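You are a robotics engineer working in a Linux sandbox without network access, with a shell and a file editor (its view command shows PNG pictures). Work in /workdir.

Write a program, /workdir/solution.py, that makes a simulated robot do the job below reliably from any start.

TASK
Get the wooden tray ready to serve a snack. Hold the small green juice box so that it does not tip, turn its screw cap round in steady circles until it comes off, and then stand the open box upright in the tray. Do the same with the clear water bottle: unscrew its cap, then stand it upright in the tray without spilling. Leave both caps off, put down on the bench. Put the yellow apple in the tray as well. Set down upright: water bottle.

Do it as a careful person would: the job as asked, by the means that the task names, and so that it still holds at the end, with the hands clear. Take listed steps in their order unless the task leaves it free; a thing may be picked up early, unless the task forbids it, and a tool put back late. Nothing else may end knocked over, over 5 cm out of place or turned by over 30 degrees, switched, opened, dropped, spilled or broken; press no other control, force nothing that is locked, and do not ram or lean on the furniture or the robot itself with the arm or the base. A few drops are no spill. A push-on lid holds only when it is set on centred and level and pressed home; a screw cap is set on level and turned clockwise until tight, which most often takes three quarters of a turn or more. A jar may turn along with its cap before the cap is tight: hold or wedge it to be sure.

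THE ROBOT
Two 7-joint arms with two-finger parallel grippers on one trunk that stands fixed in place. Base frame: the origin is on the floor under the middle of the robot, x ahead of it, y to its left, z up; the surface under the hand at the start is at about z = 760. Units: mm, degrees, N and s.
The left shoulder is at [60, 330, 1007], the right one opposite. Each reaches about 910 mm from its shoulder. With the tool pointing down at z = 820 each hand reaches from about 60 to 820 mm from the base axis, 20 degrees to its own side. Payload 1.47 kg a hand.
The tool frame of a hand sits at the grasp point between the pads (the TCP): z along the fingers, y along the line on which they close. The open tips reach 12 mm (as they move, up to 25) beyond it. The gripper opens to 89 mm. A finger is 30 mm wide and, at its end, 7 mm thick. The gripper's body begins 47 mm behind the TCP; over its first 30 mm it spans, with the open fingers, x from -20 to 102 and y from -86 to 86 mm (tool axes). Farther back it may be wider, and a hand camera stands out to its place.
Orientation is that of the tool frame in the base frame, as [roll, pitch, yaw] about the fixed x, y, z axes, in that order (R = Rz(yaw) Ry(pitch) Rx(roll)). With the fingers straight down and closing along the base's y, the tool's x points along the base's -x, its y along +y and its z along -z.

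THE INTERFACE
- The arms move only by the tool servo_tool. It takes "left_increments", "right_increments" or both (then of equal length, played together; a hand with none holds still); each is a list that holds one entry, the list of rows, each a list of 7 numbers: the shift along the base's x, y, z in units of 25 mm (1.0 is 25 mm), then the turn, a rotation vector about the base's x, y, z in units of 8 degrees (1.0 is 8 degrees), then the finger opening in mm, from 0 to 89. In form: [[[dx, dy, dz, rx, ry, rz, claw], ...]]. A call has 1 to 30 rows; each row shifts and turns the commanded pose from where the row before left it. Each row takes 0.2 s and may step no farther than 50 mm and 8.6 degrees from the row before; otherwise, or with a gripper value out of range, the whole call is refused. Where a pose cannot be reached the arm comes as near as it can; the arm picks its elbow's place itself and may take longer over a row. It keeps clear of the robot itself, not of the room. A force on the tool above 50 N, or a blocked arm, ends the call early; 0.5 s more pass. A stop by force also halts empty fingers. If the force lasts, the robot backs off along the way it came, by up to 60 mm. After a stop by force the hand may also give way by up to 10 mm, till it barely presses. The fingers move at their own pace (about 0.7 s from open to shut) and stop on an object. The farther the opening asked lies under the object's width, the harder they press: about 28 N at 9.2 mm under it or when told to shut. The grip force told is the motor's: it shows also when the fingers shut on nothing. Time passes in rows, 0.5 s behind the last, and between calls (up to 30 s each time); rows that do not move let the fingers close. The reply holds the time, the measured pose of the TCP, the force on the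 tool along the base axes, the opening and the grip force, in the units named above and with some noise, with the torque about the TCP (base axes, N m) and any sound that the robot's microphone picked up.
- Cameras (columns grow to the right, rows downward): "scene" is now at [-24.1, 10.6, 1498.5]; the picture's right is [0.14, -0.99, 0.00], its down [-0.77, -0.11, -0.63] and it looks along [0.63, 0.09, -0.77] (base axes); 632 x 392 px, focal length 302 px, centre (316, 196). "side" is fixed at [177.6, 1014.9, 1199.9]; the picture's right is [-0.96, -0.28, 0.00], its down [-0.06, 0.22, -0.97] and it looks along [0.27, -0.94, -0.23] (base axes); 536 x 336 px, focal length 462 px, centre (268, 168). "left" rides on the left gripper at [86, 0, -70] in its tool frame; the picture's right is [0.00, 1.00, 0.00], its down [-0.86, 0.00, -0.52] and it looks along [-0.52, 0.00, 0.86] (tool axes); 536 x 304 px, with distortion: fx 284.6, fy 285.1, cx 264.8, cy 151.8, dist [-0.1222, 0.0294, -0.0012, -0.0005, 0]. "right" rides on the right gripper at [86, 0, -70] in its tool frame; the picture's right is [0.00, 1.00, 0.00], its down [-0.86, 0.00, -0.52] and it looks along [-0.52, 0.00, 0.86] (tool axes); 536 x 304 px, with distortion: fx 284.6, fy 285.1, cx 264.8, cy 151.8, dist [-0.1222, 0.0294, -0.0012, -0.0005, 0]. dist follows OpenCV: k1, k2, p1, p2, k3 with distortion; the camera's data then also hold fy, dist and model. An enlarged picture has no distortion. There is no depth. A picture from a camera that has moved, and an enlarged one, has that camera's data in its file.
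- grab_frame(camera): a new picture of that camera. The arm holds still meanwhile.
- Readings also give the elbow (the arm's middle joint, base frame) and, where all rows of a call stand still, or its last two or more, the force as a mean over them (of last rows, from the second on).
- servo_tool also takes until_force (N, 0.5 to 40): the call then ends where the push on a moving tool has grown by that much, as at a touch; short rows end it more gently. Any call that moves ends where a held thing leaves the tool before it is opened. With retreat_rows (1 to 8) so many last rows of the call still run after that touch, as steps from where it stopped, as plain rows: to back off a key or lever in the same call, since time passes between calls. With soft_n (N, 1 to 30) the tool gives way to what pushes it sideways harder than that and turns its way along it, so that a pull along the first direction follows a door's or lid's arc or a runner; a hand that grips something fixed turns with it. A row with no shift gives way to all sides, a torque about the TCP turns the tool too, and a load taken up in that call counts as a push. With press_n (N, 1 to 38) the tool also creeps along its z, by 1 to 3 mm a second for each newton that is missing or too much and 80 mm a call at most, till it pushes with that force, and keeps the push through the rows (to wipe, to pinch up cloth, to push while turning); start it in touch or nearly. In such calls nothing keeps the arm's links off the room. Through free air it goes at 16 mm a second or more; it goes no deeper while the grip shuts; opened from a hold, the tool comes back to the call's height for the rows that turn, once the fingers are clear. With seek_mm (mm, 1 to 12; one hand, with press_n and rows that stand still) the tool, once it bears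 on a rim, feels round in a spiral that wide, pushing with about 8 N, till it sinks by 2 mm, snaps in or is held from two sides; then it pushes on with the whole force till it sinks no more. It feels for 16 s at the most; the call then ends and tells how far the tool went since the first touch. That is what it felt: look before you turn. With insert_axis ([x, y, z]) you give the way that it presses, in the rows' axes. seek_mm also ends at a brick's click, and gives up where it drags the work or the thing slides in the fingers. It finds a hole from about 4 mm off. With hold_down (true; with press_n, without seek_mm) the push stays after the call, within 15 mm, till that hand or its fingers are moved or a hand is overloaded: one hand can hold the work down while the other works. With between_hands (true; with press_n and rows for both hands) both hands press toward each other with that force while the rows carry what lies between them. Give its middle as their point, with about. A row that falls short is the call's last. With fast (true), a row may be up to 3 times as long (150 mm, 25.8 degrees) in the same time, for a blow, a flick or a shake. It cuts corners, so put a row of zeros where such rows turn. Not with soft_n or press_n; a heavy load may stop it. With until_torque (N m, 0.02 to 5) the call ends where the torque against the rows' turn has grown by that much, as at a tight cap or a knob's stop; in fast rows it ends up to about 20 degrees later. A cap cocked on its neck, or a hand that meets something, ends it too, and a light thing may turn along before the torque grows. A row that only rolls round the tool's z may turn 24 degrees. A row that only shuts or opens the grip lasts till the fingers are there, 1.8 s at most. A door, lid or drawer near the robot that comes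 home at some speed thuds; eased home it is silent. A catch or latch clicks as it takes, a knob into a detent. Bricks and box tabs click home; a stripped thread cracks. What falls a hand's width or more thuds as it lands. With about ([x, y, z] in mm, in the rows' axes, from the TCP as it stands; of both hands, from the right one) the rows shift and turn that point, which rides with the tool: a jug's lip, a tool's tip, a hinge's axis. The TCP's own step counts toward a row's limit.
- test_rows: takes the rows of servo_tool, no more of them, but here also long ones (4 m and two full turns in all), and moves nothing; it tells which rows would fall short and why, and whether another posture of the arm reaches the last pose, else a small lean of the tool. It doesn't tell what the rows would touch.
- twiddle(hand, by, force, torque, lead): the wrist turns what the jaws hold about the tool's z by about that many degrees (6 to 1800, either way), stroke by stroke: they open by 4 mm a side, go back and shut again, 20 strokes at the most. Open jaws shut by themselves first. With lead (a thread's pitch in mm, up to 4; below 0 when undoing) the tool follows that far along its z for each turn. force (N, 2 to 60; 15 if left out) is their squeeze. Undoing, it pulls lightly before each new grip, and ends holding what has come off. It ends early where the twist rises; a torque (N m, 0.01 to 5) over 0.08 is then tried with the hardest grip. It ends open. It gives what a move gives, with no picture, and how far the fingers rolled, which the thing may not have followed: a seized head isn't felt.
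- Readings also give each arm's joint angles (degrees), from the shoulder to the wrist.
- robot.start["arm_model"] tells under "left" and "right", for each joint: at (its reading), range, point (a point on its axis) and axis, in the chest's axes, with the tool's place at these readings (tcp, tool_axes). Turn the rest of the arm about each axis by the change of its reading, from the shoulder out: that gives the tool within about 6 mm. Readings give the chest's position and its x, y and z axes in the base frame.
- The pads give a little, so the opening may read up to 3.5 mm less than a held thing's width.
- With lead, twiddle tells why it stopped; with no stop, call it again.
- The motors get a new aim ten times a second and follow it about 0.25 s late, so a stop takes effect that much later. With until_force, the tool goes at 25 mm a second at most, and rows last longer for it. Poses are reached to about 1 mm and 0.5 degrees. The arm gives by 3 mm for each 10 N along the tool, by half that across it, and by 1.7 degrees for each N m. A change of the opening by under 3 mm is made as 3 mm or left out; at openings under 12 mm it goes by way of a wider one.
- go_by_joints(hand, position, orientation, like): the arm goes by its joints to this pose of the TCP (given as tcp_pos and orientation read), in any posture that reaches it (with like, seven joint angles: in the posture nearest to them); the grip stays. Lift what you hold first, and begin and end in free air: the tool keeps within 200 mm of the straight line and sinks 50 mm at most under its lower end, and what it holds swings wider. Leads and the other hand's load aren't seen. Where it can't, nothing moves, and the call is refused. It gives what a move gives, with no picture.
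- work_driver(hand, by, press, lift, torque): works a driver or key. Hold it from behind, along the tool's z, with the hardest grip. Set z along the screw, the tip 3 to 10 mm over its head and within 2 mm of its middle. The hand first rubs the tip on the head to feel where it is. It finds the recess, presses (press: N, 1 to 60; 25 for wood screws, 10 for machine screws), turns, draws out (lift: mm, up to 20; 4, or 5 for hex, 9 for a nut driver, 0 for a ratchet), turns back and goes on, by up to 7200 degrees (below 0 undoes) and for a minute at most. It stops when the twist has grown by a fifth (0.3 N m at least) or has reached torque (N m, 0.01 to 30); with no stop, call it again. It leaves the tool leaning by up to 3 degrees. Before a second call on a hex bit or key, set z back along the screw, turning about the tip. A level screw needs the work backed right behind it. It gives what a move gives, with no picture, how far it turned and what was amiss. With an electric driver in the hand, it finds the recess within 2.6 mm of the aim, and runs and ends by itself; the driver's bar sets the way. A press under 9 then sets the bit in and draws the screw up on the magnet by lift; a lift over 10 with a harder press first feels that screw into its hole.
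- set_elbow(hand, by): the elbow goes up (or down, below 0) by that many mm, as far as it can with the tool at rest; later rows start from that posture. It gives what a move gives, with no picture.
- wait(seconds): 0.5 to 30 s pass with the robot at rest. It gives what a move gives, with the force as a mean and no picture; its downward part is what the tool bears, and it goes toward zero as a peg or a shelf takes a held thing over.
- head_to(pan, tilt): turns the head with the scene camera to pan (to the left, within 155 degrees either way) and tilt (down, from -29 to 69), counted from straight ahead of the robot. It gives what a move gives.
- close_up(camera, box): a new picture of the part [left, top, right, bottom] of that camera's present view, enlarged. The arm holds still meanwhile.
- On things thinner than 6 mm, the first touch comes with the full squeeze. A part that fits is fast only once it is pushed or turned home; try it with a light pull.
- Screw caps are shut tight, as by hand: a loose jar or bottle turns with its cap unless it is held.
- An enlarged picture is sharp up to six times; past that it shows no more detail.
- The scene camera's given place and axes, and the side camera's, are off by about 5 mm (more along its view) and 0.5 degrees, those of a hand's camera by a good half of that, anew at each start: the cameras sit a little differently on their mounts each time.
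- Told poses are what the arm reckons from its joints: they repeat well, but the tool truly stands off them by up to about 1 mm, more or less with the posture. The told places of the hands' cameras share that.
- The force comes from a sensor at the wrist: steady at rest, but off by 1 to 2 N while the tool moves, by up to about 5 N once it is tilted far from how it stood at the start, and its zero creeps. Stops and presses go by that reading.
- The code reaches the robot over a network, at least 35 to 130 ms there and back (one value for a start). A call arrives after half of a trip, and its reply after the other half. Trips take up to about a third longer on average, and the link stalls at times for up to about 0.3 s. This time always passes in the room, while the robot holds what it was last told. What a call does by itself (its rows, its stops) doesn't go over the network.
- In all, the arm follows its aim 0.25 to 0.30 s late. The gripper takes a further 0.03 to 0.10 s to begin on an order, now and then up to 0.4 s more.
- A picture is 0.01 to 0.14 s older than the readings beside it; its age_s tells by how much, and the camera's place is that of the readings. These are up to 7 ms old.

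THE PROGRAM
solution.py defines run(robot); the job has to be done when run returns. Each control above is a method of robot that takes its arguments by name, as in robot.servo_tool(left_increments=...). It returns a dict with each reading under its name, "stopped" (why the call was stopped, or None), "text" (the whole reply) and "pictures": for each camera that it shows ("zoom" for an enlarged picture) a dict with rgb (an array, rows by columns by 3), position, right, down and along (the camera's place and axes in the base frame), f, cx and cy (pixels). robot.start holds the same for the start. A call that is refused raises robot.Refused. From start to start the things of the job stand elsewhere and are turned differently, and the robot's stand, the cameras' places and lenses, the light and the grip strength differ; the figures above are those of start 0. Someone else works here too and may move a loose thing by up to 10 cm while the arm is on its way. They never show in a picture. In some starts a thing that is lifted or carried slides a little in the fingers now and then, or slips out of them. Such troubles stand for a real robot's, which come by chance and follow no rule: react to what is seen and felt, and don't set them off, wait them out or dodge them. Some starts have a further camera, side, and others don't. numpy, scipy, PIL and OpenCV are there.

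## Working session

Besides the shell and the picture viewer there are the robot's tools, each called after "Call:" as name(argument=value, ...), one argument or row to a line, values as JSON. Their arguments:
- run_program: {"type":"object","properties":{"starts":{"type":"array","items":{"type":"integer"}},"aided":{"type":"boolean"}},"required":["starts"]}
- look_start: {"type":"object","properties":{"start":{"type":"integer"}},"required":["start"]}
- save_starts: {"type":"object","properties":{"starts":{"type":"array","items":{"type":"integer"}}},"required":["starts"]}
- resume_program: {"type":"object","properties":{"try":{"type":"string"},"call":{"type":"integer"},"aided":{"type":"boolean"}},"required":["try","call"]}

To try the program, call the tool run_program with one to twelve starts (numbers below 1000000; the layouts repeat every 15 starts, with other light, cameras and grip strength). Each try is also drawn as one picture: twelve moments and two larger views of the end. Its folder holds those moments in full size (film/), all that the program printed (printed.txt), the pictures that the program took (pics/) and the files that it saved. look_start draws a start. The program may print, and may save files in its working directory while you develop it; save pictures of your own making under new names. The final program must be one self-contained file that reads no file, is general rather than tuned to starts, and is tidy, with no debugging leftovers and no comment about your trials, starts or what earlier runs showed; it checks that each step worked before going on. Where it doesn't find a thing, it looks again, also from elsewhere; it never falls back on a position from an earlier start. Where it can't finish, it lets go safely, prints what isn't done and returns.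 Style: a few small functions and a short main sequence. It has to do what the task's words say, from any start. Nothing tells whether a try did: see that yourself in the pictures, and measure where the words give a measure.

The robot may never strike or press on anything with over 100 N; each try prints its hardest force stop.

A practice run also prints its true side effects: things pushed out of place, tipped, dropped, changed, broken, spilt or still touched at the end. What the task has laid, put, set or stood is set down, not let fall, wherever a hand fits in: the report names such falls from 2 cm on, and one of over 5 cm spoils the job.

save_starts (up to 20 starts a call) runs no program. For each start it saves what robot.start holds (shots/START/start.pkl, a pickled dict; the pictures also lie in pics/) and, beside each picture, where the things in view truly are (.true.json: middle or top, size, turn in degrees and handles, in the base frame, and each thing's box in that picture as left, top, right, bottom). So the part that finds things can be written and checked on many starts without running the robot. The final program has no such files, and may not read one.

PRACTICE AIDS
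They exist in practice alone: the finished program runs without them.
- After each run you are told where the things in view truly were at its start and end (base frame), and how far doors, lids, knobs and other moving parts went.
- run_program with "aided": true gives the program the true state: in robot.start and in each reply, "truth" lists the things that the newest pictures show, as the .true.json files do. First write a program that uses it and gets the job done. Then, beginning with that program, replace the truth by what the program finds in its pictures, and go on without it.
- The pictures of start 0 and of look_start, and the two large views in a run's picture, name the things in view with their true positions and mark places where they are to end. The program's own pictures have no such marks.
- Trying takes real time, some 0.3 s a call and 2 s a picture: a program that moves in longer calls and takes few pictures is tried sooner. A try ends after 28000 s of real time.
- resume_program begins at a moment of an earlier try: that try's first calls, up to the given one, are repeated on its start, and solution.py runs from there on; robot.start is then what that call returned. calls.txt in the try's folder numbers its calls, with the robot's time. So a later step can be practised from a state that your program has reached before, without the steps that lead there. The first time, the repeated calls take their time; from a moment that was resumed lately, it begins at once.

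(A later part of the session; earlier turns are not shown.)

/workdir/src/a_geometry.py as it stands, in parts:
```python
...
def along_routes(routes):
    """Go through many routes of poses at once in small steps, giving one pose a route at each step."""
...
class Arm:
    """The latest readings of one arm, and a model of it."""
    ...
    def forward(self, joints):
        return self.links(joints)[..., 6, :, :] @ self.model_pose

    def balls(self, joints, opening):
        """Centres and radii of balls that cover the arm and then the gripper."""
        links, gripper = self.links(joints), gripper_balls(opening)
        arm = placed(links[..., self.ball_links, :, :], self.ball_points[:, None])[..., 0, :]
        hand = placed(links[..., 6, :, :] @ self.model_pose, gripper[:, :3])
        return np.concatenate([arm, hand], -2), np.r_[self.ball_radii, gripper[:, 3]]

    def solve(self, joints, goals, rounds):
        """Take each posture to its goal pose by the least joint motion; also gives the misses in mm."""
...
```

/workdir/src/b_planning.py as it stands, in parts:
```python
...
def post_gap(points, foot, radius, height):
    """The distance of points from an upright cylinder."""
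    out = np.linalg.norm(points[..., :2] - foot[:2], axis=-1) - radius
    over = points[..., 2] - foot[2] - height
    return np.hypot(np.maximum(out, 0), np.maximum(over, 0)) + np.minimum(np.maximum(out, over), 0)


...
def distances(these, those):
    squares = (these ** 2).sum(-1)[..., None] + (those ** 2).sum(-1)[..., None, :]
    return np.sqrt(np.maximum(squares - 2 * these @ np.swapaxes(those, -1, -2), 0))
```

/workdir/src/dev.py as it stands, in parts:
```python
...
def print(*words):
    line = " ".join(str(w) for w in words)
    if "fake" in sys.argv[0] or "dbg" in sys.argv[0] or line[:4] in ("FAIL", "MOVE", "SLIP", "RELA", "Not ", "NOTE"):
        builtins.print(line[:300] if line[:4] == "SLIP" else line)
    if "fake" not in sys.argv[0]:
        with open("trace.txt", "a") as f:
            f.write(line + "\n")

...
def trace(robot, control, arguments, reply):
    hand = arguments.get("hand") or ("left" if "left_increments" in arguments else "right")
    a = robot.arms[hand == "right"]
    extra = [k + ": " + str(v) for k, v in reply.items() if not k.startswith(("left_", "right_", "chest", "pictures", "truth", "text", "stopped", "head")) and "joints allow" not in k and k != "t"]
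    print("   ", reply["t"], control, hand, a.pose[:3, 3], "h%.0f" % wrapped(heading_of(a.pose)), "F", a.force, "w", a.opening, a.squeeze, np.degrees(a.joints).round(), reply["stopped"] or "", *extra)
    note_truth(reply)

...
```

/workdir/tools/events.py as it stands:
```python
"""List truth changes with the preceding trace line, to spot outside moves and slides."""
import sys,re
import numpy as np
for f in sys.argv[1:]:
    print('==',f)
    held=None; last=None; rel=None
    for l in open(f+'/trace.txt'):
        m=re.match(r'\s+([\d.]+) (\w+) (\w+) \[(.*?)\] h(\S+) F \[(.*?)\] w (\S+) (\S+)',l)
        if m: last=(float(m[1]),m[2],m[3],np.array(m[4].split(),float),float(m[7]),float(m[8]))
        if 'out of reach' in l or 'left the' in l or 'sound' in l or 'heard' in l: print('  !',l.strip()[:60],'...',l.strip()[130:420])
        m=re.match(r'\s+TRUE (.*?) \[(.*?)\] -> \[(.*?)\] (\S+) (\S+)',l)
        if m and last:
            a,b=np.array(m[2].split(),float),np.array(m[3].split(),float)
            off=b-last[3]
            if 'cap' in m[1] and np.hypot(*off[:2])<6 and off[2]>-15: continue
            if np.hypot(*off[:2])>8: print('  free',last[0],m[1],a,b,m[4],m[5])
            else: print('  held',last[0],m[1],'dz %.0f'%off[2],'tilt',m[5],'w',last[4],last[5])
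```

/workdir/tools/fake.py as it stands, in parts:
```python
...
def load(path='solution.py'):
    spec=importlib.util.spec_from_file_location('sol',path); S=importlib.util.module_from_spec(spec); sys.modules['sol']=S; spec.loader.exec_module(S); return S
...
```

Call:
run_program(
  starts=[17,19,20,23,24,25,26,27,28,29],
  aided=true,
)

```text
start 17: the program ran to its end; ended at 376 s after 214 calls; force stops 0; side effects: water is still touched; picture: runs/008_start17/film.png
truly, at the start (base frame, mm): juice box middle [371.0, 193.0, 819.0], turned 82.0 degrees; tray top [736.0, 176.0, 772.0], turned -176.0 degrees; water bottle middle [407.0, 341.0, 866.0], turned -17.0 degrees; apple middle [314.0, -154.0, 793.0], turned -158.0 degrees; lid middle [407.0, 341.0, 970.0], turned -17.0 degrees; lid middle [371.0, 193.0, 876.0], turned 82.0 degrees
truly, at the end (base frame, mm): juice box middle [637.0, 244.0, 831.0], turned 106.0 degrees; tray top [737.0, 176.0, 772.0], turned -176.0 degrees; water bottle middle [603.0, 99.0, 921.0], turned -32.0 degrees; apple middle [314.0, -154.0, 793.0], turned -158.0 degrees; wooden tray middle [737.0, 176.0, 794.0], turned -176.0 degrees; lid middle [386.0, 160.0, 766.0], turned -16.0 degrees; box blank right back flap middle [832.0, 389.0, 764.0], turned to 0.0 degrees (shut 0.0, open 90.0)
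truly, parts that move: scalloped lunch box front skirt turns from 0 (shut) to 90 (open) degrees: 89.3 at the start, 89.3 to 89.3 on the way, 89.3 at the end; sixth folded box blank right back flap turns from 0 (shut) to 90 (open) degrees: -0.3 at the start, -0.3 to -0.3 on the way, -0.3 at the end; fourth folded box blank left back flap turns from 0 (shut) to 90 (open) degrees: 0.5 at the start, 0.5 to 0.5 on the way, 0.5 at the end; first folded box blank right back flap turns from 0 (shut) to 90 (open) degrees: 0 at the start, 0 to 0 on the way, 0 at the end; seventh folded box blank right back flap turns from 0 (shut) to 90 (open) degrees: -0.1 at the start, -0.1 to -0.1 on the way, -0.1 at the end; sixth folded box blank right skirt turns from 0 (shut) to 90 (open) degrees: 0.2 at the start, 0.2 to 0.2 on the way, 0.2 at the end; fourth folded box blank left skirt turns from 0 (shut) to 90 (open) degrees: -0.2 at the start, -0.2 to -0.2 on the way, -0.2 at the end; first folded box blank right skirt turns from 0 (shut) to 90 (open) degrees: 0 at the start, 0 to 0 on the way, 0 at the end
FAILED water bottle lies

start 19: the program ran to its end; ended at 411 s after 245 calls; force stops 0; side effects: none; picture: runs/008_start19/film.png
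truly, at the start (base frame, mm): juice box middle [351.0, 34.0, 819.0], turned 76.0 degrees; tray top [590.0, 183.0, 772.0], turned 91.0 degrees; water bottle middle [372.0, 284.0, 866.0], turned -110.0 degrees; apple middle [283.0, -222.0, 793.0], turned -40.0 degrees; lid middle [372.0, 284.0, 970.0], turned -110.0 degrees; lid middle [351.0, 34.0, 876.0], turned 76.0 degrees
truly, at the end (base frame, mm): juice box middle [625.0, 318.0, 831.0], turned 85.0 degrees; tray top [590.0, 183.0, 772.0], turned 91.0 degrees; water bottle middle [667.0, 49.0, 878.0], turned -165.0 degrees; apple middle [556.0, 165.0, 805.0], turned -38.0 degrees
truly, parts that move: box blank right back flap turns from 0 (shut) to 90 (open) degrees: 0 at the start, 0 to 0 on the way, 0 at the end; box blank right skirt turns from 0 (shut) to 90 (open) degrees: 148.2 at the start, 148.2 to 148.2 on the way, 148.2 at the end; box blank lid turns from -179 (shut) to 0 (open) degrees: -179.1 at the start, -179.1 to -179.1 on the way, -179.1 at the end; box blank right wall turns from 0 (shut) to 90 (open) degrees: -0 at the start, -0 to -0 on the way, -0 at the end; box blank right lid flap turns from 0 (shut) to 90 (open) degrees: 160.2 at the start, 160.2 to 160.2 on the way, 160.2 at the end; box blank front skirt turns from 0 (shut) to 90 (open) degrees: 23.7 at the start, 23.7 to 23.7 on the way, 23.7 at the end; box blank right front flap turns from 0 (shut) to 90 (open) degrees: -0 at the start, -0 to -0 on the way, -0 at the end; seventh folded box blank lid turns from 0 (shut) to 90 (open) degrees: 179.1 at the start, 179.1 to 179.1 on the way, 179.1 at the end

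start 20: the program ran to its end; ended at 99 s after 71 calls; force stops 0; side effects: juice is still touched; water is still touched; picture: runs/008_start20/film.png
truly, at the start (base frame, mm): juice box middle [299.0, -16.0, 819.0], turned -105.0 degrees; tray top [739.0, 199.0, 772.0], turned -179.0 degrees; water bottle middle [369.0, 117.0, 866.0], turned -178.0 degrees; apple middle [408.0, -235.0, 793.0], turned -178.0 degrees; lid middle [369.0, 117.0, 970.0], turned -178.0 degrees; lid middle [299.0, -16.0, 876.0], turned -105.0 degrees
truly, at the end (base frame, mm): juice box middle [382.0, -73.0, 819.0], turned -165.0 degrees; tray top [739.0, 199.0, 772.0], turned -179.0 degrees; water bottle middle [400.0, 137.0, 868.0], turned 177.0 degrees; apple middle [408.0, -235.0, 793.0], turned -178.0 degrees; lid middle [382.0, -73.0, 876.0], turned -165.0 degrees; lid middle [428.0, 155.0, 966.0], turned 177.0 degrees; scalloped lunch box right lid flap middle [329.0, -813.0, 996.0], turned to 89.3 degrees (shut 0.0, open 90.0); scalloped lunch box front skirt middle [420.0, -815.0, 1010.0], turned to 89.3 degrees (shut 0.0, open 90.0); scalloped lunch box right skirt middle [326.0, -788.0, 926.0], turned to 89.3 degrees (shut 0.0, open 90.0)
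truly, parts that move: scalloped lunch box right lid flap turns from 0 (shut) to 90 (open) degrees: 89.3 at the start, 89.3 to 89.3 on the way, 89.3 at the end; scalloped lunch box front skirt turns from 0 (shut) to 90 (open) degrees: 89.3 at the start, 89.3 to 89.3 on the way, 89.3 at the end; scalloped lunch box right skirt turns from 0 (shut) to 90 (open) degrees: 89.3 at the start, 89.3 to 89.3 on the way, 89.3 at the end
FAILED no arm finds a free way

start 23: the program ran to its end; ended at 464 s after 272 calls; force stops 0; side effects: none; picture: runs/008_start23/film.png
truly, at the start (base frame, mm): juice box middle [480.0, -209.0, 819.0], turned 90.0 degrees; tray top [855.0, -9.0, 772.0], turned 69.0 degrees; water bottle middle [419.0, 342.0, 866.0], turned -103.0 degrees; apple middle [362.0, -123.0, 793.0], turned -167.0 degrees; lid middle [419.0, 342.0, 970.0], turned -103.0 degrees; lid middle [480.0, -209.0, 876.0], turned 90.0 degrees
truly, at the end (base frame, mm): juice box middle [869.0, 130.0, 831.0], turned 155.0 degrees; tray top [855.0, -9.0, 772.0], turned 69.0 degrees; water bottle middle [887.0, -41.0, 878.0], turned -145.0 degrees; apple middle [791.0, -83.0, 805.0], turned -109.0 degrees
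truly, parts that move: scalloped lunch box front wall turns from 0 (shut) to 90 (open) degrees: 89.3 at the start, 89.3 to 89.3 on the way, 89.3 at the end; scalloped lunch box left front flap turns from 0 (shut) to 90 (open) degrees: 89.7 at the start, 89.7 to 89.7 on the way, 89.7 at the end; scalloped lunch box right front flap turns from 0 (shut) to 90 (open) degrees: 89.7 at the start, 89.7 to 89.7 on the way, 89.7 at the end; scalloped lunch box left wall turns from 0 (shut) to 90 (open) degrees: 89.3 at the start, 89.3 to 89.3 on the way, 89.3 at the end; scalloped lunch box right wall turns from 0 (shut) to 90 (open) degrees: 89.3 at the start, 89.3 to 89.3 on the way, 89.3 at the end; box blank right back flap turns from 0 (shut) to 90 (open) degrees: 0 at the start, 0 to 0 on the way, 0 at the end; box blank right skirt turns from 0 (shut) to 90 (open) degrees: 148.2 at the start, 148.2 to 148.2 on the way, 148.2 at the end; box blank right wall turns from 0 (shut) to 90 (open) degrees: -0 at the start, -0 to -0 on the way, -0 at the end

start 24: the program ran to its end; ended at 506 s after 305 calls; force stops 0; side effects: none; picture: runs/008_start24/film.png
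truly, at the start (base frame, mm): juice box middle [302.0, -17.0, 819.0], turned 138.0 degrees; tray top [818.0, 49.0, 772.0], turned 115.0 degrees; water bottle middle [420.0, 304.0, 866.0], turned 149.0 degrees; apple middle [359.0, -195.0, 793.0], turned -167.0 degrees; lid middle [420.0, 304.0, 970.0], turned 149.0 degrees; lid middle [302.0, -17.0, 876.0], turned 138.0 degrees
truly, at the end (base frame, mm): juice box middle [848.0, 169.0, 831.0], turned 105.0 degrees; tray top [818.0, 49.0, 772.0], turned 115.0 degrees; water bottle middle [894.0, 63.0, 878.0], turned 90.0 degrees; apple middle [792.0, 95.0, 805.0], turned 136.0 degrees
truly, parts that move: box blank right back flap turns from 0 (shut) to 90 (open) degrees: 0 at the start, 0 to 0 on the way, 0 at the end; sixth folded box blank right back flap turns from 0 (shut) to 90 (open) degrees: -0.3 at the start, -0.3 to -0.3 on the way, -0.3 at the end; fourth folded box blank left back flap turns from 0 (shut) to 90 (open) degrees: 0.5 at the start, 0.5 to 0.5 on the way, 0.5 at the end; seventh folded box blank right back flap turns from 0 (shut) to 90 (open) degrees: -0.1 at the start, -0.1 to -0.1 on the way, -0.1 at the end; sixth folded box blank right skirt turns from 0 (shut) to 90 (open) degrees: 0.2 at the start, 0.2 to 0.2 on the way, 0.2 at the end; fourth folded box blank left skirt turns from 0 (shut) to 90 (open) degrees: -0.2 at the start, -0.2 to -0.2 on the way, -0.2 at the end; seventh folded box blank right skirt turns from 0 (shut) to 90 (open) degrees: 0 at the start, 0 to 0 on the way, 0 at the end; first folded box blank right skirt turns from 0 (shut) to 90 (open) degrees: 0 at the start, 0 to 0 on the way, 0 at the end
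SLIP stopped in row 7 (left hand): the held thing left the tool; the commanded pose is now the measured one

start 25: the program ran to its end; ended at 546 s after 311 calls; force stops 0; side effects: none; picture: runs/008_start25/film.png
truly, at the start (base frame, mm): juice box middle [378.0, -42.0, 819.0], turned -18.0 degrees; tray top [779.0, 118.0, 772.0], turned -53.0 degrees; water bottle middle [477.0, 97.0, 866.0], turned 2.0 degrees; apple middle [450.0, -316.0, 793.0], turned 86.0 degrees; lid middle [477.0, 97.0, 970.0], turned 2.0 degrees; lid middle [378.0, -42.0, 876.0], turned -18.0 degrees
truly, at the end (base frame, mm): juice box middle [755.0, 270.0, 831.0], turned 85.0 degrees; tray top [779.0, 118.0, 772.0], turned -53.0 degrees; water bottle middle [801.0, -33.0, 878.0], turned 36.0 degrees; apple middle [717.0, 143.0, 805.0], turned -173.0 degrees; scalloped lunch box front skirt middle [470.0, -815.0, 1010.0], turned to 89.3 degrees (shut 0.0, open 90.0)
truly, parts that move: scalloped lunch box front skirt turns from 0 (shut) to 90 (open) degrees: 89.3 at the start, 89.3 to 89.3 on the way, 89.3 at the end; scalloped lunch box front wall turns from 0 (shut) to 90 (open) degrees: 89.3 at the start, 89.3 to 89.3 on the way, 89.3 at the end; scalloped lunch box right front flap turns from 0 (shut) to 90 (open) degrees: 89.7 at the start, 89.7 to 89.7 on the way, 89.7 at the end; scalloped lunch box right wall turns from 0 (shut) to 90 (open) degrees: 89.3 at the start, 89.3 to 89.3 on the way, 89.3 at the end; scalloped lunch box left front flap turns from 0 (shut) to 90 (open) degrees: 89.7 at the start, 89.7 to 89.7 on the way, 89.7 at the end; scalloped lunch box left wall turns from 0 (shut) to 90 (open) degrees: 89.3 at the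 start, 89.3 to 89.3 on the way, 89.3 at the end; scalloped lunch box lid turns from 90 (shut) to -30 (open) degrees: -19.4 at the start, -19.4 to -19.4 on the way, -19.4 at the end; scalloped lunch box left skirt turns from 0 (shut) to 90 (open) degrees: 89.3 at the start, 89.3 to 89.3 on the way, 89.3 at the end
RELAY 6

start 26: the program crashed; ended at 27 s after 20 calls; force stops 0; side effects: none; picture: runs/008_start26/film.png
truly, at the start (base frame, mm): juice box middle [440.0, -86.0, 819.0], turned -25.0 degrees; tray top [671.0, 153.0, 772.0], turned 0.0 degrees; water bottle middle [369.0, 111.0, 866.0], turned -3.0 degrees; apple middle [394.0, -178.0, 793.0], turned -126.0 degrees; lid middle [369.0, 111.0, 970.0], turned -3.0 degrees; lid middle [440.0, -86.0, 876.0], turned -25.0 degrees
truly, at the end (base frame, mm): juice box middle [440.0, -86.0, 819.0], turned -25.0 degrees; tray top [671.0, 153.0, 772.0], turned 0.0 degrees; water bottle middle [369.0, 111.0, 866.0], turned -3.0 degrees; apple middle [394.0, -178.0, 793.0], turned -126.0 degrees; lid middle [369.0, 111.0, 970.0], turned -3.0 degrees
Traceback (most recent call last):
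  File "solution.py", line 799, in run
    holder = hold(robot, thing)
  File "solution.py", line 707, in hold
    transport(robot, thing, places)
    ~~~~~~~~~^^^^^^^^^^^^^^^^^^^^^^
  File "solution.py", line 605, in transport
    plans = plan_pick(robot, thing, places())
  File "solution.py", line 543, in plan_pick
    carries = plan_carry(robot, pick.arm, pick.last, pick.route[-1], thing, places)
  File "solution.py", line 523, in plan_carry
    reach = in_reach(arm, routes[:, 4])
                          ~~~~~~^^^^^^
IndexError: too many indices for array: array is 1-dimensional, but 2 were indexed

start 27: the program ran to its end; ended at 376 s after 205 calls; force stops 0; side effects: none; picture: runs/008_start27/film.png
truly, at the start (base frame, mm): juice box middle [307.0, 88.0, 819.0], turned 91.0 degrees; tray top [807.0, 160.0, 772.0], turned -94.0 degrees; water bottle middle [446.0, 218.0, 866.0], turned 177.0 degrees; apple middle [438.0, -241.0, 793.0], turned -169.0 degrees; lid middle [446.0, 218.0, 970.0], turned 177.0 degrees; lid middle [307.0, 88.0, 876.0], turned 91.0 degrees
truly, at the end (base frame, mm): juice box middle [836.0, 24.0, 831.0], turned 11.0 degrees; tray top [807.0, 160.0, 772.0], turned -94.0 degrees; water bottle middle [724.0, 31.0, 878.0], turned 121.0 degrees; apple middle [842.0, 177.0, 806.0], turned -109.0 degrees
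truly, parts that move: box blank right wall turns from 0 (shut) to 90 (open) degrees: 0.1 at the start, 0 to 0.1 on the way, 0.1 at the end; box blank right skirt turns from 0 (shut) to 90 (open) degrees: 148.5 at the start, 148.4 to 148.5 on the way, 148.4 at the end; box blank right lid flap turns from 0 (shut) to 90 (open) degrees: 160.2 at the start, 160.2 to 160.2 on the way, 160.2 at the end; box blank right front flap turns from 0 (shut) to 90 (open) degrees: -0.2 at the start, -0.3 to -0.2 on the way, -0.3 at the end; box blank lid turns from -179 (shut) to 0 (open) degrees: -179.1 at the start, -179.1 to -179.1 on the way, -179.1 at the end; sixth folded box blank right back flap turns from 0 (shut) to 90 (open) degrees: -0.3 at the start, -0.3 to -0.3 on the way, -0.3 at the end; fourth folded box blank left back flap turns from 0 (shut) to 90 (open) degrees: 0.5 at the start, 0.5 to 0.5 on the way, 0.5 at the end; seventh folded box blank right back flap turns from 0 (shut) to 90 (open) degrees: -0.1 at the start, -0.1 to -0.1 on the way, -0.1 at the end

start 28: the program ran to its end; ended at 442 s after 239 calls; force stops 0; side effects: none; picture: runs/008_start28/film.png
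truly, at the start (base frame, mm): juice box middle [396.0, -150.0, 819.0], turned 18.0 degrees; tray top [807.0, 141.0, 772.0], turned 11.0 degrees; water bottle middle [405.0, 425.0, 866.0], turned 14.0 degrees; apple middle [451.0, -306.0, 793.0], turned -93.0 degrees; lid middle [405.0, 425.0, 970.0], turned 14.0 degrees; lid middle [396.0, -150.0, 876.0], turned 18.0 degrees
truly, at the end (base frame, mm): juice box middle [895.0, 196.0, 832.0], turned 79.0 degrees; tray top [807.0, 141.0, 772.0], turned 11.0 degrees; water bottle middle [878.0, 79.0, 879.0], turned -66.0 degrees; apple middle [683.0, 115.0, 805.0], turned -113.0 degrees
truly, parts that move: scalloped lunch box front wall turns from 0 (shut) to 90 (open) degrees: 89.3 at the start, 89.3 to 89.3 on the way, 89.3 at the end; box blank right back flap turns from 0 (shut) to 90 (open) degrees: 0 at the start, 0 to 0 on the way, 0 at the end; box blank right wall turns from 0 (shut) to 90 (open) degrees: 0.1 at the start, 0.1 to 0.1 on the way, 0.1 at the end; box blank right skirt turns from 0 (shut) to 90 (open) degrees: 148.2 at the start, 148.2 to 148.2 on the way, 148.2 at the end; box blank right front flap turns from 0 (shut) to 90 (open) degrees: -0 at the start, -0.2 to -0 on the way, -0.2 at the end; box blank lid turns from -179 (shut) to 0 (open) degrees: -179.1 at the start, -179.1 to -179.1 on the way, -179.1 at the end; box blank front skirt turns from 0 (shut) to 90 (open) degrees: 23.7 at the start, 23.7 to 23.7 on the way, 23.7 at the end; box blank front wall turns from 0 (shut) to 90 (open) degrees: -0 at the start, -0 to -0 on the way, -0 at the end

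start 29: the program ran to its end; ended at 415 s after 236 calls; force stops 0; side effects: none; picture: runs/008_start29/film.png
truly, at the start (base frame, mm): juice box middle [306.0, -203.0, 819.0], turned -29.0 degrees; tray top [811.0, 49.0, 772.0], turned 35.0 degrees; water bottle middle [428.0, 234.0, 866.0], turned 122.0 degrees; apple middle [338.0, -365.0, 793.0], turned 42.0 degrees; lid middle [428.0, 234.0, 970.0], turned 122.0 degrees; lid middle [306.0, -203.0, 876.0], turned -29.0 degrees
truly, at the end (base frame, mm): juice box middle [867.0, 133.0, 832.0], turned 52.0 degrees; tray top [811.0, 49.0, 772.0], turned 35.0 degrees; water bottle middle [870.0, 0.0, 879.0], turned 100.0 degrees; apple middle [736.0, -5.0, 805.0], turned 61.0 degrees
truly, parts that move: box blank right back flap turns from 0 (shut) to 90 (open) degrees: 0 at the start, 0 to 0 on the way, 0 at the end; box blank right wall turns from 0 (shut) to 90 (open) degrees: 0 at the start, 0 to 0.1 on the way, 0.1 at the end; box blank right skirt turns from 0 (shut) to 90 (open) degrees: 148.2 at the start, 148.2 to 148.2 on the way, 148.2 at the end; box blank lid turns from -179 (shut) to 0 (open) degrees: -179.1 at the start, -179.1 to -179.1 on the way, -179.1 at the end; box blank right front flap turns from 0 (shut) to 90 (open) degrees: -0.1 at the start, -0.1 to -0.1 on the way, -0.1 at the end; box blank front skirt turns from 0 (shut) to 90 (open) degrees: 23.7 at the start, 23.7 to 23.7 on the way, 23.7 at the end; box blank left skirt turns from 0 (shut) to 90 (open) degrees: 84 at the start, 84 to 84 on the way, 84 at the end; box blank front wall turns from 0 (shut) to 90 (open) degrees: -0.1 at the start, -0.1 to -0.1 on the way, -0.1 at the end
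```

```bash
cd /workdir && python3 tools/events.py runs/008_start* | awk '{ if ($1=="held") { if ($0 !~ /cap/) printf "%s ", substr($3,1,1) $(NF-5) "/" $(NF-3) } else print "\n" $0 }' | grep -v '^$' | cut -c1-330; echo; grep -B7 -A6 "left the tool" runs/008_start24/trace.txt | head -16 | cut -c1-200; echo 17; tail -14 runs/008_start17/trace.txt | cut -c1-250; echo 20; tail -16 runs/008_start20/trace.txt | cut -c1-200
```

```text
== runs/008_start17
j-33/0 j-33/0 j-33/0 j-33/0 j-34/0 j-34/0 j-34/0 j-33/0 
  ! 367.6 servo_tool right [406.6 341.5 872.2] h90 F [-0.3 -1.1  ... n row 3 (right hand): the held thing left the tool; the commanded pose is now the measured one
w-34/0 w-43/16 
== runs/008_start19
j-33/0 j-34/0 j-33/0 j-33/0 j-33/0 j-33/0 j-33/0 j-33/0 w-6/0 w-6/0 w-6/0 w-5/0 a-2/0 a-4/3 a-4/3 a-4/3 a-5/0 
== runs/008_start20
j-33/0 j-53/6 
  free 61.7 juice box [384. -78. 820.] [382. -73. 819.] -165.0 0
  free 61.7 juice cap [386. -83. 877.] [382. -73. 876.] -165.0 0
  free 93.6 water bottle [369. 117. 867.] [371. 117. 867.] -179.0 1
  free 93.6 bottle cap [370. 117. 970.] [373. 117. 970.] -179.0 1
  free 95.2 water bottle [371. 117. 867.] [388. 130. 869.] 178.0 11
  free 95.2 bottle cap [373. 117. 970.] [405. 141. 970.] 178.0 11
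  free 96.5 water bottle [388. 130. 869.] [399. 137. 868.] 177.0 19
  free 96.5 bottle cap [405. 141. 970.] [427. 155. 966.] 177.0 19
== runs/008_start23
j-33/0 j-32/0 j-32/0 j-33/0 j-34/0 j-36/1 j-36/1 j-36/1 j-36/0 w-6/0 w-10/2 w-10/2 w-9/2 w-10/2 w-11/0 a-2/0 a-2/0 a-3/4 a-3/0 
== runs/008_start24
j-33/0 j-37/1 j-37/1 j-37/0 j-60/0 j-69/1 j-68/0 
  ! 371.3 servo_tool left [420.5 305.6 949.3] h75 F [ 0.4 -0.5 - ... (left hand): the held thing left the tool; the commanded pose is now the measured one
w-83/0 
  ! SLIP stopped in row 7 (left hand): the held thing left the t ... 
w-6/0 w-5/0 w-5/0 w-5/0 a-2/0 a-6/5 a-8/9 a-11/0 
== runs/008_start25
j-34/1 j-33/1 j-33/1 j-34/1 j-36/0 j-36/0 j-36/0 j-36/1 w-5/0 w-6/0 w-5/0 w-5/0 a-2/0 a-1/0 a-2/0 a-2/0 a-2/0 a-4/3 a-5/3 a-5/3 a-6/0 
== runs/008_start26
== runs/008_start27
j-34/0 j-33/0 j-33/1 j-33/0 w-5/0 w-5/0 w-5/0 w-4/0 a-2/0 a-2/0 a-2/0 a-2/0 a-2/0 
== runs/008_start28
j-32/0 j-33/1 j-33/1 j-33/0 j-33/0 w-5/0 w-6/0 w-6/0 w-6/0 a-2/0 a-2/0 a-2/0 a-2/0 
== runs/008_start29
j-34/0 j-34/1 j-35/1 j-35/0 j-34/0 w-5/0 w-6/0 w-5/0 w-5/0 w-4/0 a-2/0 a-1/0 a-2/0 a-2/0 a-1/0 

    360.0 servo_tool left [ 403.   242.9 1054.9] h75 F [ 0.4 -0.6 -2.3] w 87.6 0.0 [ 95.   3. -44. 126. -58. 111. 137.] 
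    362.3 servo_tool left [402.9 243.  970.7] h75 F [ 0.3 -0.6 -2. ] w 87.6 0.1 [ 94.  16. -45. 130. -51.  98. 143.] 
    364.5 servo_tool left [403.4 243.3 880. ] h75 F [ 0.4 -0.8 -2.2] w 87.6 0.1 [ 88.  31. -40. 129. -44.  85. 148.] 
    365.7 servo_tool left [412.5 275.5 876.1] h75 F [ 0.4 -0.7 -2.2] w 87.6 0.1 [ 86.  30. -42. 133. -48.  82. 149.] 
    366.9 servo_tool left [419.8 305.2 872. ] h75 F [ 0.6 -0.8 -2.2] w 87.6 0.2 [ 84.  29. -44. 136. -51.  78. 151.] 
    368.3 servo_tool left [419.7 305.3 872. ] h75 F [ 0.7 -0.8 -1.9] w 59.7 4.9 [ 84.  29. -44. 136. -51.  78. 151.] 
carry water bottle -16 [893.3  63.3 884.5] [ 46.  53. -37.  63. -73.  27. 110.]
    371.3 servo_tool left [420.5 305.6 949.3] h75 F [ 0.4 -0.5 -2.3] w 58.0 0.1 [ 91.  14. -50. 137. -58.  90. 146.] stopped in row 7 (left hand): the held thing left the tool; the commanded pose is n
        TRUE water bottle [420. 305. 867.] -> [421. 306. 866.] 149.0 0
    373.1 servo_tool left [420.4 305.5 949.1] h75 F [ 0.4 -0.6 -2.3] w 87.6 0.1 [ 91.  14. -50. 137. -57.  90. 146.] 
    374.6 servo_tool left [407.  257.4 955.9] h75 F [ 0.4 -0.4 -2.3] w 87.9 0.1 [ 93.  17. -46. 132. -51.  94. 144.] 
    376.3 servo_tool left [ 407.6  258.1 1055.8] h75 F [ 0.6 -0.7 -2.2] w 87.6 0.0 [ 96.   1. -46. 128. -60. 111. 137.] 
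    378.3 go_by_joints left [ 424.9  297.4 1065.5] h52 F [-0.5 -0.5 -1.1] w 87.6 0.0 [ 78. -24. -39. 123. -48. 100.  91.] 
    379.9 go_by_joints left [ 431.4  358.2 1140.8] h16 F [-0.2 -0.1 -0.8] w 87.6 0.1 [ 67. -50. -40. 118. -38.  90.  47.] 
    381.9 go_by_joints left [ 395.9  403.4 1183. ] h-21 F [ 1.   0.3 -0.8] w 87.6 0.0 [ 34. -52. -37. 122.  -6.  77. -15.] 
    384.0 go_by_joints left [ 339.9  459.9 1230.3] h-50 F [ 2.4  0.1 -1.3] w 87.6 0.1 [ -2. -44. -39. 121.  33.  88. -83.] 
17
    356.2 servo_tool right [ 407.   275.9 1055.4] h90 F [-0.3 -1.1 -1.3] w 88.4 0.1 [  66.   19.  -17.  106.  120.   48. -130.] 
take water bottle right 8 pitch 8.0
    357.1 servo_tool right [ 406.8  276.9 1054.8] h90 F [-0.3 -1.1 -1.3] w 88.0 0.1 [  66.   19.  -17.  106.  120.   47. -130.] 
    359.4 servo_tool right [406.9 276.7 970.3] h90 F [-0.3 -1.  -1.3] w 88.4 0.1 [  64.   27.  -16.  108.  127.   54. -140.] 
    362.5 servo_tool right [406.7 277.4 880.8] h90 F [-0.4 -1.1 -1.3] w 88.4 0.1 [  62.   38.  -14.  107.  134.   61. -148.] 
    363.9 servo_tool right [407.2 311.  875.4] h90 F [-0.4 -1.1 -1.5] w 88.4 0.0 [  64.   42.  -14.  100.  135.   58. -146.] 
    365.2 servo_tool right [405.8 341.5 871.7] h90 F [-0.2 -1.2 -1.3] w 88.4 0.0 [  65.   46.  -13.   93.  135.   55. -144.] 
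    367.6 servo_tool right [406.6 341.5 872.2] h90 F [-0.3 -1.1 -1.2] w 59.2 4.1 [  65.   46.  -13.   93.  135.   55. -144.] stopped in row 3 (right hand): the held thing left the tool; the commanded pose is now the measured one
carry water bottle -14 [607.3  93.4 884.7] [  50.   13.  -29.  115.  115.   56. -129.]
    371.0 servo_tool right [406.8 341.1 963.3] h90 F [-0.1 -0.9 -3.3] w 58.9 4.7 [  66.   36.  -13.   94.  129.   49. -137.] 
        TRUE water bottle [407. 341. 866.] -> [407. 345. 929.] -15.0 0
    375.5 servo_tool right [606.3  93.5 963.8] h70 F [ 0.2 -0.7 -3.9] w 60.8 9.1 [  48.   29.  -25.  109.  126.   60. -137.] 
        TRUE water bottle [407. 344. 929.] -> [603.  99. 921.] -32.0 16
FAILED water bottle lies
20
    84.7 go_by_joints left [ 320.5  -89.7 1054.3] h15 F [ 0.9 -0.5 -0.7] w 71.6 0.0 [ 29.  23.  67. 116. -88. 113. 132.] 
    86.0 servo_tool left [ 320.5  -89.8 1055. ] h15 F [ 0.6 -0.6 -0.5] w 71.6 0.0 [ 29.  23.  67. 117. -88. 113. 131.] 
take juice box left 26 pitch 8.0
    86.8 servo_tool left [ 319.4  -89.4 1054.8] h15 F [ 0.6 -0.6 -0.4] w 71.6 0.0 [ 30.  24.  67. 116. -88. 114. 132.] 
    91.2 servo_tool left [319.7 -89.2 917.2] h15 F [ 0.8 -0.5 -0.3] w 71.6 0.0 [  23.   86.   86.  123. -144.  156.  124.] 
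    93.6 servo_tool left [319.  -90.5 827. ] h15 F [ 0.5 -0.6 -0.2] w 71.6 0.1 [  25.   92.   77.  119. -147.  152.  132.] 
        TRUE water bottle [369. 117. 867.] -> [371. 117. 867.] -179.0 1
        TRUE bottle cap [370. 117. 970.] -> [373. 117. 970.] -179.0 1
    95.2 servo_tool left [353.7 -80.5 822.4] h15 F [ 0.6 -0.6 -0.3] w 71.6 0.1 [  20.   90.   75.  120. -148.  148.  131.] 
        TRUE water bottle [371. 117. 867.] -> [388. 130. 869.] 178.0 11
        TRUE bottle cap [373. 117. 970.] -> [405. 141. 970.] 178.0 11
    96.5 servo_tool left [381.8 -73.2 817.5] h15 F [ 0.5 -0.8 -0.3] w 71.6 0.1 [  17.   88.   73.  120. -148.  144.  131.] 
        TRUE water bottle [388. 130. 869.] -> [399. 137. 868.] 177.0 19
        TRUE bottle cap [405. 141. 970.] -> [427. 155. 966.] 177.0 19
    98.3 servo_tool left [381.9 -73.2 817.9] h15 F [ 0.7 -0.8 -0.1] w 36.3 8.0 [  16.   88.   74.  120. -148.  144.  131.] 
FAILED no arm finds a free way
```

```bash
cd /workdir && cat > tools/posture.py <<'E'
import sys,re,pickle,glob; sys.path.insert(0,'tools')
import numpy as np, fake
S=fake.load(); np.set_printoptions(precision=0,suppress=True,linewidth=200)
st=pickle.load(open('shots/0/start.pkl','rb')); A={n:S.Arm(st,n) for n in('left','right')}
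def comps(arm,j,o,oj):
    c,r=arm.balls(j,80); t,tr=o.balls(oj,80); outer=c[10:]
    return dict(mast=(S.post_gap(c,np.array([-50.,0,0]),50,1600)-r).min(),col=(S.post_gap(outer,arm.points[0],65,60)-r[10:]).min(),ocol=(S.post_gap(c,arm.points[0]*[1,-1,1],65,60)-r).min(),
      upper=(S.distances(outer,c[:3])-r[10:,None]-60).min(),other=(S.distances(c,t)-r[:,None]-tr).min(),lim=np.degrees(np.minimum(j-arm.low,arm.high-j)).min())
n=0
for f in sys.argv[1:]:
    J={}
    for l in open(f+'/trace.txt'):
        m=re.match(r'\s+([\d.]+) (\w+) (\w+) \[(.*?)\] h(\S+) F \[(.*?)\] w (\S+) (\S+) \[(.*?)\]',l)
        if not m: continue
        j=np.radians(np.array(m[9].split(),float)); h=m[3]; arm=A[h]; oh='left' if h=='right' else 'right'
        if m[2]=='servo_tool' and h in J and oh in J:
            a,b=arm.forward(J[h]),arm.forward(j); q=J[h][None]; worst={}
            for p in S.along_routes(np.array([[a,b]])):
                q,_=arm.solve(q,p,3)
                for k,v in comps(arm,q[0],A[oh],J[oh]).items(): worst[k]=min(worst.get(k,1e9),v)
            d=np.degrees(np.abs(q[0]-j).max()); n+=1
            if (d>7 and d<150) or 'out of reach' in l: print(f[5:],m[1],h,a[:3,3],b[:3,3],'dev %.0f'%d,np.degrees(J[h]),np.degrees(q[0]),np.degrees(j),{k:round(v) for k,v in worst.items()},'OUT'*('out of reach' in l))
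        J[h]=j
print(n)
E
python3 tools/posture.py runs/007_start* runs/008_start* | cut -c1-330
```

```text
007_start15 380.6 left [268. 360. 875.] [273. 392. 871.] dev 12 [-34. -37.  99. 165. -25.  69. 144.] [-37. -38.  98. 169. -29.  63. 144.] [-41. -26.  97. 168. -40.  70. 154.] {'mast': 6, 'col': 46, 'ocol': 346, 'upper': 83, 'other': 219, 'lim': 12} 
007_start17 147.7 left [382. 199. 946.] [384. 443. 817.] dev 10 [-22. -30.  40. 142.  21.  63.  20.] [-32.  -8.  14. 154.   3.  34. -51.] [-23.  -8.   4. 154.   1.  34. -49.] {'mast': 108, 'col': 131, 'ocol': 451, 'upper': 148, 'other': 16, 'lim': 26} 
007_start17 238.2 right [ 347.  322. 1046.] [ 335.  327. 1046.] dev 0 [ 77.  32.   7.  89. -97.  69. 119.] [ 78.  32.   7.  89. -97.  69. 119.] [ 78.  32.   7.  89. -97.  69. 119.] {'mast': 54, 'col': 408, 'ocol': -20, 'upper': 244, 'other': 31, 'lim': 56} OUT
007_start17 239.1 right [ 335.  327. 1046.] [ 335.  327. 1046.] dev 0 [ 78.  32.   7.  89. -97.  69. 119.] [ 78.  32.   7.  89. -97.  69. 119.] [ 78.  32.   7.  89. -97.  69. 119.] {'mast': 53, 'col': 408, 'ocol': -20, 'upper': 244, 'other': 31, 'lim': 56} OUT
007_start17 240.0 right [ 335.  327. 1046.] [ 335.  327. 1046.] dev 0 [ 78.  32.   7.  89. -97.  69. 119.] [ 78.  32.   7.  89. -97.  69. 119.] [ 78.  32.   7.  89. -97.  69. 119.] {'mast': 53, 'col': 408, 'ocol': -20, 'upper': 244, 'other': 31, 'lim': 56} OUT
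007_start17 241.0 right [ 335.  327. 1046.] [ 335.  327. 1046.] dev 0 [ 78.  32.   7.  89. -97.  69. 119.] [ 78.  32.   7.  89. -97.  69. 119.] [ 78.  32.   7.  89. -97.  69. 119.] {'mast': 53, 'col': 408, 'ocol': -20, 'upper': 244, 'other': 31, 'lim': 56} OUT
007_start22 80.3 right [ 398.  213. 1051.] [ 396.  216. 1021.] dev 0 [ 67.  37.  20.  83. -90. 100. 119.] [ 67.  39.  20.  84. -90.  99. 122.] [ 67.  39.  20.  84. -90.  99. 122.] {'mast': 67, 'col': 422, 'ocol': -17, 'upper': 242, 'other': 72, 'lim': 53} OUT
007_start22 81.3 right [ 396.  216. 1021.] [ 396.  216. 1021.] dev 0 [ 67.  39.  20.  84. -90.  99. 122.] [ 67.  39.  20.  84. -90.  99. 122.] [ 67.  39.  20.  84. -90.  99. 122.] {'mast': 67, 'col': 422, 'ocol': -17, 'upper': 242, 'other': 74, 'lim': 53} OUT
007_start22 82.2 right [ 396.  216. 1021.] [ 396.  216. 1021.] dev 0 [ 67.  39.  20.  84. -90.  99. 122.] [ 67.  39.  20.  84. -90.  99. 123.] [ 67.  39.  20.  84. -90.  99. 123.] {'mast': 67, 'col': 422, 'ocol': -17, 'upper': 242, 'other': 74, 'lim': 52} OUT
007_start22 179.6 right [396. 218. 825.] [394. 218. 925.] dev 1 [ 70.  60.  16.  78. -91.  96. 138.] [ 69.  48.  17.  83. -90.  98. 131.] [ 70.  48.  16.  83. -89.  97. 131.] {'mast': 49, 'col': 432, 'ocol': -21, 'upper': 240, 'other': 100, 'lim': 38} OUT
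008_start17 153.7 left [385. 204. 948.] [384. 443. 817.] dev 9 [-23. -29.  40. 141.  20.  64.  20.] [-33.  -8.  14. 154.   3.  34. -50.] [-24.  -8.   5. 154.   1.  34. -48.] {'mast': 109, 'col': 131, 'ocol': 455, 'upper': 148, 'other': 13, 'lim': 26} 
008_start20 91.2 left [ 318.  -89. 1053.] [316. -89. 915.] dev 50 [ 30.  24.  67. 116. -88. 114. 132.] [ 40.  41.  56. 118. -94. 117. 147.] [  23.   86.   86.  123. -144.  156.  124.] {'mast': 27, 'col': 240, 'ocol': 64, 'upper': 202, 'other': 89, 'lim': 28} 
008_start28 113.3 left [ 398. -146.  942.] [458. 199. 818.] dev 10 [ 17.  32.  49.  89. -25.  71.  88.] [-30.   7.  47. 139.  -8.  36.  43.] [-20.   6.  38. 139.  -6.  36.  41.] {'mast': 215, 'col': 193, 'ocol': 274, 'upper': 184, 'other': -25, 'lim': 42} 
1438
```

```bash
cd /workdir && cat >> tools/posture.py <<'E'
if 1:
  rows=[]
  for f in sys.argv[1:]:
    for l in open(f+'/trace.txt'):
        m=re.match(r'\s+([\d.]+) (\w+) (\w+) \[(.*?)\] h(\S+) F \[(.*?)\] w (\S+) (\S+) \[(.*?)\]',l)
        if not m: continue
        j=np.radians(np.array(m[9].split(),float)); c,r=A[m[3]].balls(j,80); g=S.post_gap(c,np.array([-50.,0,0]),50,1600)-r; k=g.argmin()
        rows.append((round(g[k]),f[5:],m[1],m[2][:5],m[3],k,c[k]))
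  seen=set()
  for r in sorted(rows,key=lambda r:r[0]):
    key=(r[1],int(float(r[2])//15))
    if r[0]<70 and key not in seen: seen.add(key); print(*r)
  for q in ([30,24,67,116,-88,114,132],[35,32,62,117,-91,115,140],[40,41,56,118,-94,117,147],[23,86,86,123,-144,156,124]):
    c,r=A['left'].balls(np.radians(q),80); print(q,c[[2,4,6,8,10,11,12]].round().tolist())
E
python3 tools/posture.py runs/007_start* runs/008_start* | tail -n +15 | cut -c1-250
```

```text
9 007_start15 378.9 servo left 5 [ -32.  113. 1235.]
22 008_start20 91.2 servo left 11 [ 56. -60. 947.]
26 007_start15 104.2 servo right 4 [ -43. -136. 1213.]
26 007_start15 107.5 servo right 4 [ -32. -135. 1217.]
27 008_start20 86.8 servo left 11 [  60.  -64. 1098.]
28 007_start22 424.7 go_by right 4 [-120. -119. 1125.]
29 007_start15 84.5 go_by right 4 [ -34. -138. 1219.]
30 008_start19 260.3 servo left 3 [ -22.  137. 1223.]
34 007_start18 436.5 go_by right 4 [-112. -130. 1153.]
35 007_start17 95.4 servo left 3 [ -43.  145. 1221.]
35 008_start17 101.3 servo left 3 [ -43.  145. 1221.]
36 008_start28 38.8 servo right 4 [  79.  -69. 1156.]
37 007_start15 269.1 servo left 3 [ -64.  147. 1211.]
37 008_start28 130.8 servo right 4 [  80.  -69. 1155.]
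38 007_start17 21.2 go_by left 3 [-137.  119. 1092.]
38 008_start17 22.2 go_by left 3 [-137.  119. 1092.]
38 008_start27 32.7 servo right 4 [  63.  -95. 1196.]
38 008_start27 113.7 servo right 4 [  63.  -95. 1196.]
39 008_start17 341.8 go_by left 3 [-114.  134. 1156.]
40 008_start25 126.4 servo right 4 [   1. -141. 1234.]
42 008_start25 423.6 go_by right 4 [ -93. -146. 1190.]
42 008_start28 383.9 go_by right 4 [ -90. -147. 1193.]
43 008_start25 385.0 servo left 2 [  49.  123. 1214.]
44 008_start23 339.4 go_by left 3 [-110.  142. 1169.]
44 008_start25 19.8 go_by right 7 [ -44. -149. 1241.]
44 008_start29 383.3 servo left 3 [  85.   74. 1163.]
45 008_start25 103.2 go_by right 4 [  -4. -148. 1238.]
46 008_start19 223.8 go_by left 3 [-139.  129. 1110.]
47 007_start16 18.0 go_by right 7 [ -45. -152. 1231.]
47 008_start28 18.9 go_by right 6 [ -87. -147. 1226.]
48 007_start18 364.1 go_by left 3 [ -93.  153. 1196.]
48 007_start22 177.1 servo right 4 [  99.  -54. 1121.]
49 008_start23 57.9 go_by right 4 [ -81. -156. 1208.]
49 008_start23 229.7 go_by left 3 [-111.  147. 1175.]
52 007_start21 313.1 go_by left 6 [ -50.  157. 1273.]
52 008_start19 284.9 twidd left 3 [ -36.  161. 1237.]
52 008_start19 286.1 servo left 3 [ -36.  161. 1237.]
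52 008_start29 317.3 servo right 4 [  57. -122. 1225.]
53 007_start15 172.5 go_by right 6 [ -99. -150. 1215.]
53 007_start17 222.0 go_by left 3 [-121.  147. 1163.]
53 007_start17 238.2 servo right 4 [  50. -129. 1231.]
53 007_start17 240.0 servo right 4 [  50. -129. 1231.]
53 008_start17 228.4 go_by left 3 [-121.  147. 1163.]
54 007_start16 353.7 go_by right 8 [ -10. -154. 1249.]
54 008_start20 58.7 servo left 3 [  40.  138. 1238.]
54 008_start20 61.7 servo left 3 [  38.  138. 1238.]
54 008_start23 168.2 go_by right 4 [ -81. -161. 1212.]
54 008_start25 487.9 go_by left 7 [ -37.  158. 1254.]
55 008_start24 340.9 go_by left 3 [-120.  150. 1167.]
55 008_start26 16.3 go_by right 6 [ -44. -160. 1274.]
56 007_start18 245.8 go_by left 3 [ -98.  159. 1197.]
56 008_start19 14.1 go_by left 7 [ -65.  160. 1233.]
56 008_start27 22.8 go_by right 5 [ -40. -161. 1279.]
56 008_start29 373.9 servo left 3 [  79.  104. 1205.]
57 008_start24 364.5 servo left 3 [  67.  120. 1223.]
57 008_start24 409.2 servo left 3 [  67.  120. 1223.]
57 008_start25 89.0 servo left 13 [ 96. -32. 954.]
58 007_start15 130.5 servo right 4 [ -31. -167. 1243.]
58 007_start15 293.9 twidd left 3 [ -86.  164. 1212.]
59 008_start29 19.1 go_by right 4 [-161. -128. 1042.]
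60 008_start24 230.4 go_by left 3 [-123.  154. 1168.]
60 008_start24 386.4 go_by left 3 [-123.  154. 1168.]
61 007_start18 188.4 go_by right 7 [ -49. -166. 1233.]
61 008_start25 184.3 servo left 13 [  99.  -35. 1091.]
62 007_start21 70.2 servo right 4 [  60. -133. 1235.]
63 007_start15 312.8 twidd left 3 [ -88.  168. 1213.]
63 007_start21 134.7 go_by left 3 [ -63.  173. 1232.]
63 008_start19 303.4 twidd left 3 [ -42.  173. 1243.]
64 007_start18 98.5 go_by right 4 [ -38. -174. 1245.]
65 007_start15 315.3 servo left 3 [ -85.  171. 1218.]
65 007_start18 118.6 servo right 4 [ -38. -175. 1246.]
65 007_start18 121.8 servo right 4 [ -26. -173. 1249.]
65 007_start21 136.2 go_by left 3 [-164.  133. 1048.]
66 007_start21 419.0 go_by left 2 [  -6.  175. 1247.]
67 007_start17 14.6 go_by left 2 [  25.  166. 1247.]
67 007_start22 27.1 go_by left 3 [ -59.  177. 1237.]
67 007_start22 80.3 servo right 4 [  87. -112. 1213.]
68 007_start15 372.7 servo left 9 [  19.  158. 1169.]
68 008_start26 10.4 go_by left 3 [  24.  163. 1254.]
69 008_start23 15.8 go_by right 4 [ -90. -175. 1217.]
[30, 24, 67, 116, -88, 114, 132] [[163.0, 271.0, 1275.0], [197.0, 216.0, 1249.0], [156.0, 123.0, 1291.0], [127.0, 44.0, 1236.0], [81.0, -12.0, 1140.0], [60.0, -64.0, 1098.0], [79.0, -107.0, 1150.0]]
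[35, 32, 62, 117, -91, 115, 140] [[187.0, 241.0, 1256.0], [217.0, 189.0, 1221.0], [179.0, 92.0, 1254.0], [143.0, 21.0, 1194.0], [89.0, -22.0, 1094.0], [63.0, -68.0, 1049.0], [83.0, -117.0, 1094.0]]
[40, 41, 56, 118, -94, 117, 147] [[207.0, 207.0, 1228.0], [234.0, 160.0, 1184.0], [197.0, 59.0, 1205.0], [154.0, -1.0, 1137.0], [94.0, -27.0, 1036.0], [63.0, -65.0, 986.0], [83.0, -121.0, 1023.0]]
[23, 86, 86, 123, -144, 156, 124] [[329.0, 216.0, 1027.0], [313.0, 169.0, 979.0], [301.0, 68.0, 1019.0], [218.0, 12.0, 1010.0], [115.0, -23.0, 958.0], [56.0, -60.0, 947.0], [74.0, -96.0, 1005.0]]
```

```bash
cd /workdir && grep -n "w 59\.\|w 36\.\|w 58\." runs/008_start27/trace.txt | cut -c1-120 | head -12; grep -n "^take\|^carry" -A1 runs/008_start27/trace.txt | cut -c1-100 | head -40; cp solution.py view/solution_aided_v2.py
```

```text
19:    34.4 servo_tool right [307.8  87.8 818.1] h91 F [-0.1  0.1  0.1] w 36.4 9.8 [ -88.  -38.  130.  149.  139.   98. 
67:    153.0 servo_tool right [307.8  87.1 852.4] h91 F [ 0.1 -0.2 -0.2] w 36.0 10.3 [  21.    5.   37.  140.   86.   18
69:    156.5 servo_tool right [308.3  87.3 943.9] h91 F [ 0.3  0.6 -2.3] w 36.0 10.2 [ 19. -11.  35. 141.  68.  31. -91.
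71:    162.7 servo_tool right [833.9  22.7 944. ] h11 F [ 0.2  0.2 -2.4] w 36.0 10.0 [ 34.  65. -22.  39.  11.  39.  15.
73:    166.2 servo_tool right [835.3  22.8 875.9] h11 F [ 0.4 -0.1 -2.6] w 36.0 9.8 [ 34.  69. -21.  43.  11.  31.  15.]
75:    169.0 servo_tool right [836.1  23.4 864.2] h11 F [ 0.1 -0.3 -0.7] w 36.0 9.8 [ 34.  71. -22.  42.  11.  31.  16.]
95:    204.4 servo_tool right [446.1 218.1 871.5] h105 F [ 0.1 -0.4 -0.3] w 59.6 4.2 [  58.   45.  -26.  101.  114.   83
129:    286.0 servo_tool right [445.2 218.3 963. ] h105 F [ 0.3 -0.1 -3.1] w 59.2 4.4 [  59.   34.  -27.  103.  109.   7
131:    290.2 servo_tool right [724.9  32.1 962.3] h45 F [-0.3 -0.2 -3.3] w 59.2 4.2 [  53.   39.  -34.   97.  148.   45
133:    293.7 servo_tool right [725.   31.7 896.8] h45 F [-0.3 -0.5 -2.5] w 59.2 3.9 [  52.   46.  -34.   97.  154.   51
135:    296.6 servo_tool right [724.4  31.8 883.5] h45 F [ 0.2 -0.5 -0.4] w 59.2 3.9 [  52.   48.  -34.   97.  156.   52
13:take juice box right 27 pitch 8.0
14-    25.0 servo_tool right [ 309.    22.8 1055.1] h91 F [-0.1 -0.2 -0.3] w 72.0 0.1 [ -29.  -47.  
--
61:take juice box right -1 pitch 50.0
62-    143.8 servo_tool right [ 309.1   45.2 1054.5] h91 F [ 0.   0.1 -0.6] w 72.0 0.1 [ 12. -29.  2
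--
68:carry juice box -26 [835.1  22.9 864.4] [ 38.  52. -25.  45.  11.  47.  13.]
69-    156.5 servo_tool right [308.3  87.3 943.9] h91 F [ 0.3  0.6 -2.3] w 36.0 10.2 [ 19. -11.  35.
--
89:take water bottle right 44 pitch 8.0
90-    195.5 servo_tool right [ 462.1  155.9 1054.2] h105 F [ 0.3  0.2 -0.4] w 88.0 0.0 [  60.   22.
--
128:carry water bottle -18 [724.3  32.1 884.1] [  58.   22.  -39.  106.  138.   39. -133.]
129-    286.0 servo_tool right [445.2 218.3 963. ] h105 F [ 0.3 -0.1 -3.1] w 59.2 4.4 [  59.   34.  
--
147:take apple left 37 pitch 50.0
148-    327.4 servo_tool left [ 448.9 -201.3 1055.1] h-105 F [ 0.1 -0.5 -0.1] w 88.4 0.1 [ 33.  21. 
--
154:carry apple 11 [841.5 176.6 807.2] [ 10.  41. -11.  59.  40.  55. -57.]
155-    340.5 servo_tool left [ 437.9 -239.8  885.9] h-105 F [ 0.3  0.  -1.8] w 73.6 12.7 [ 37.  35.
```

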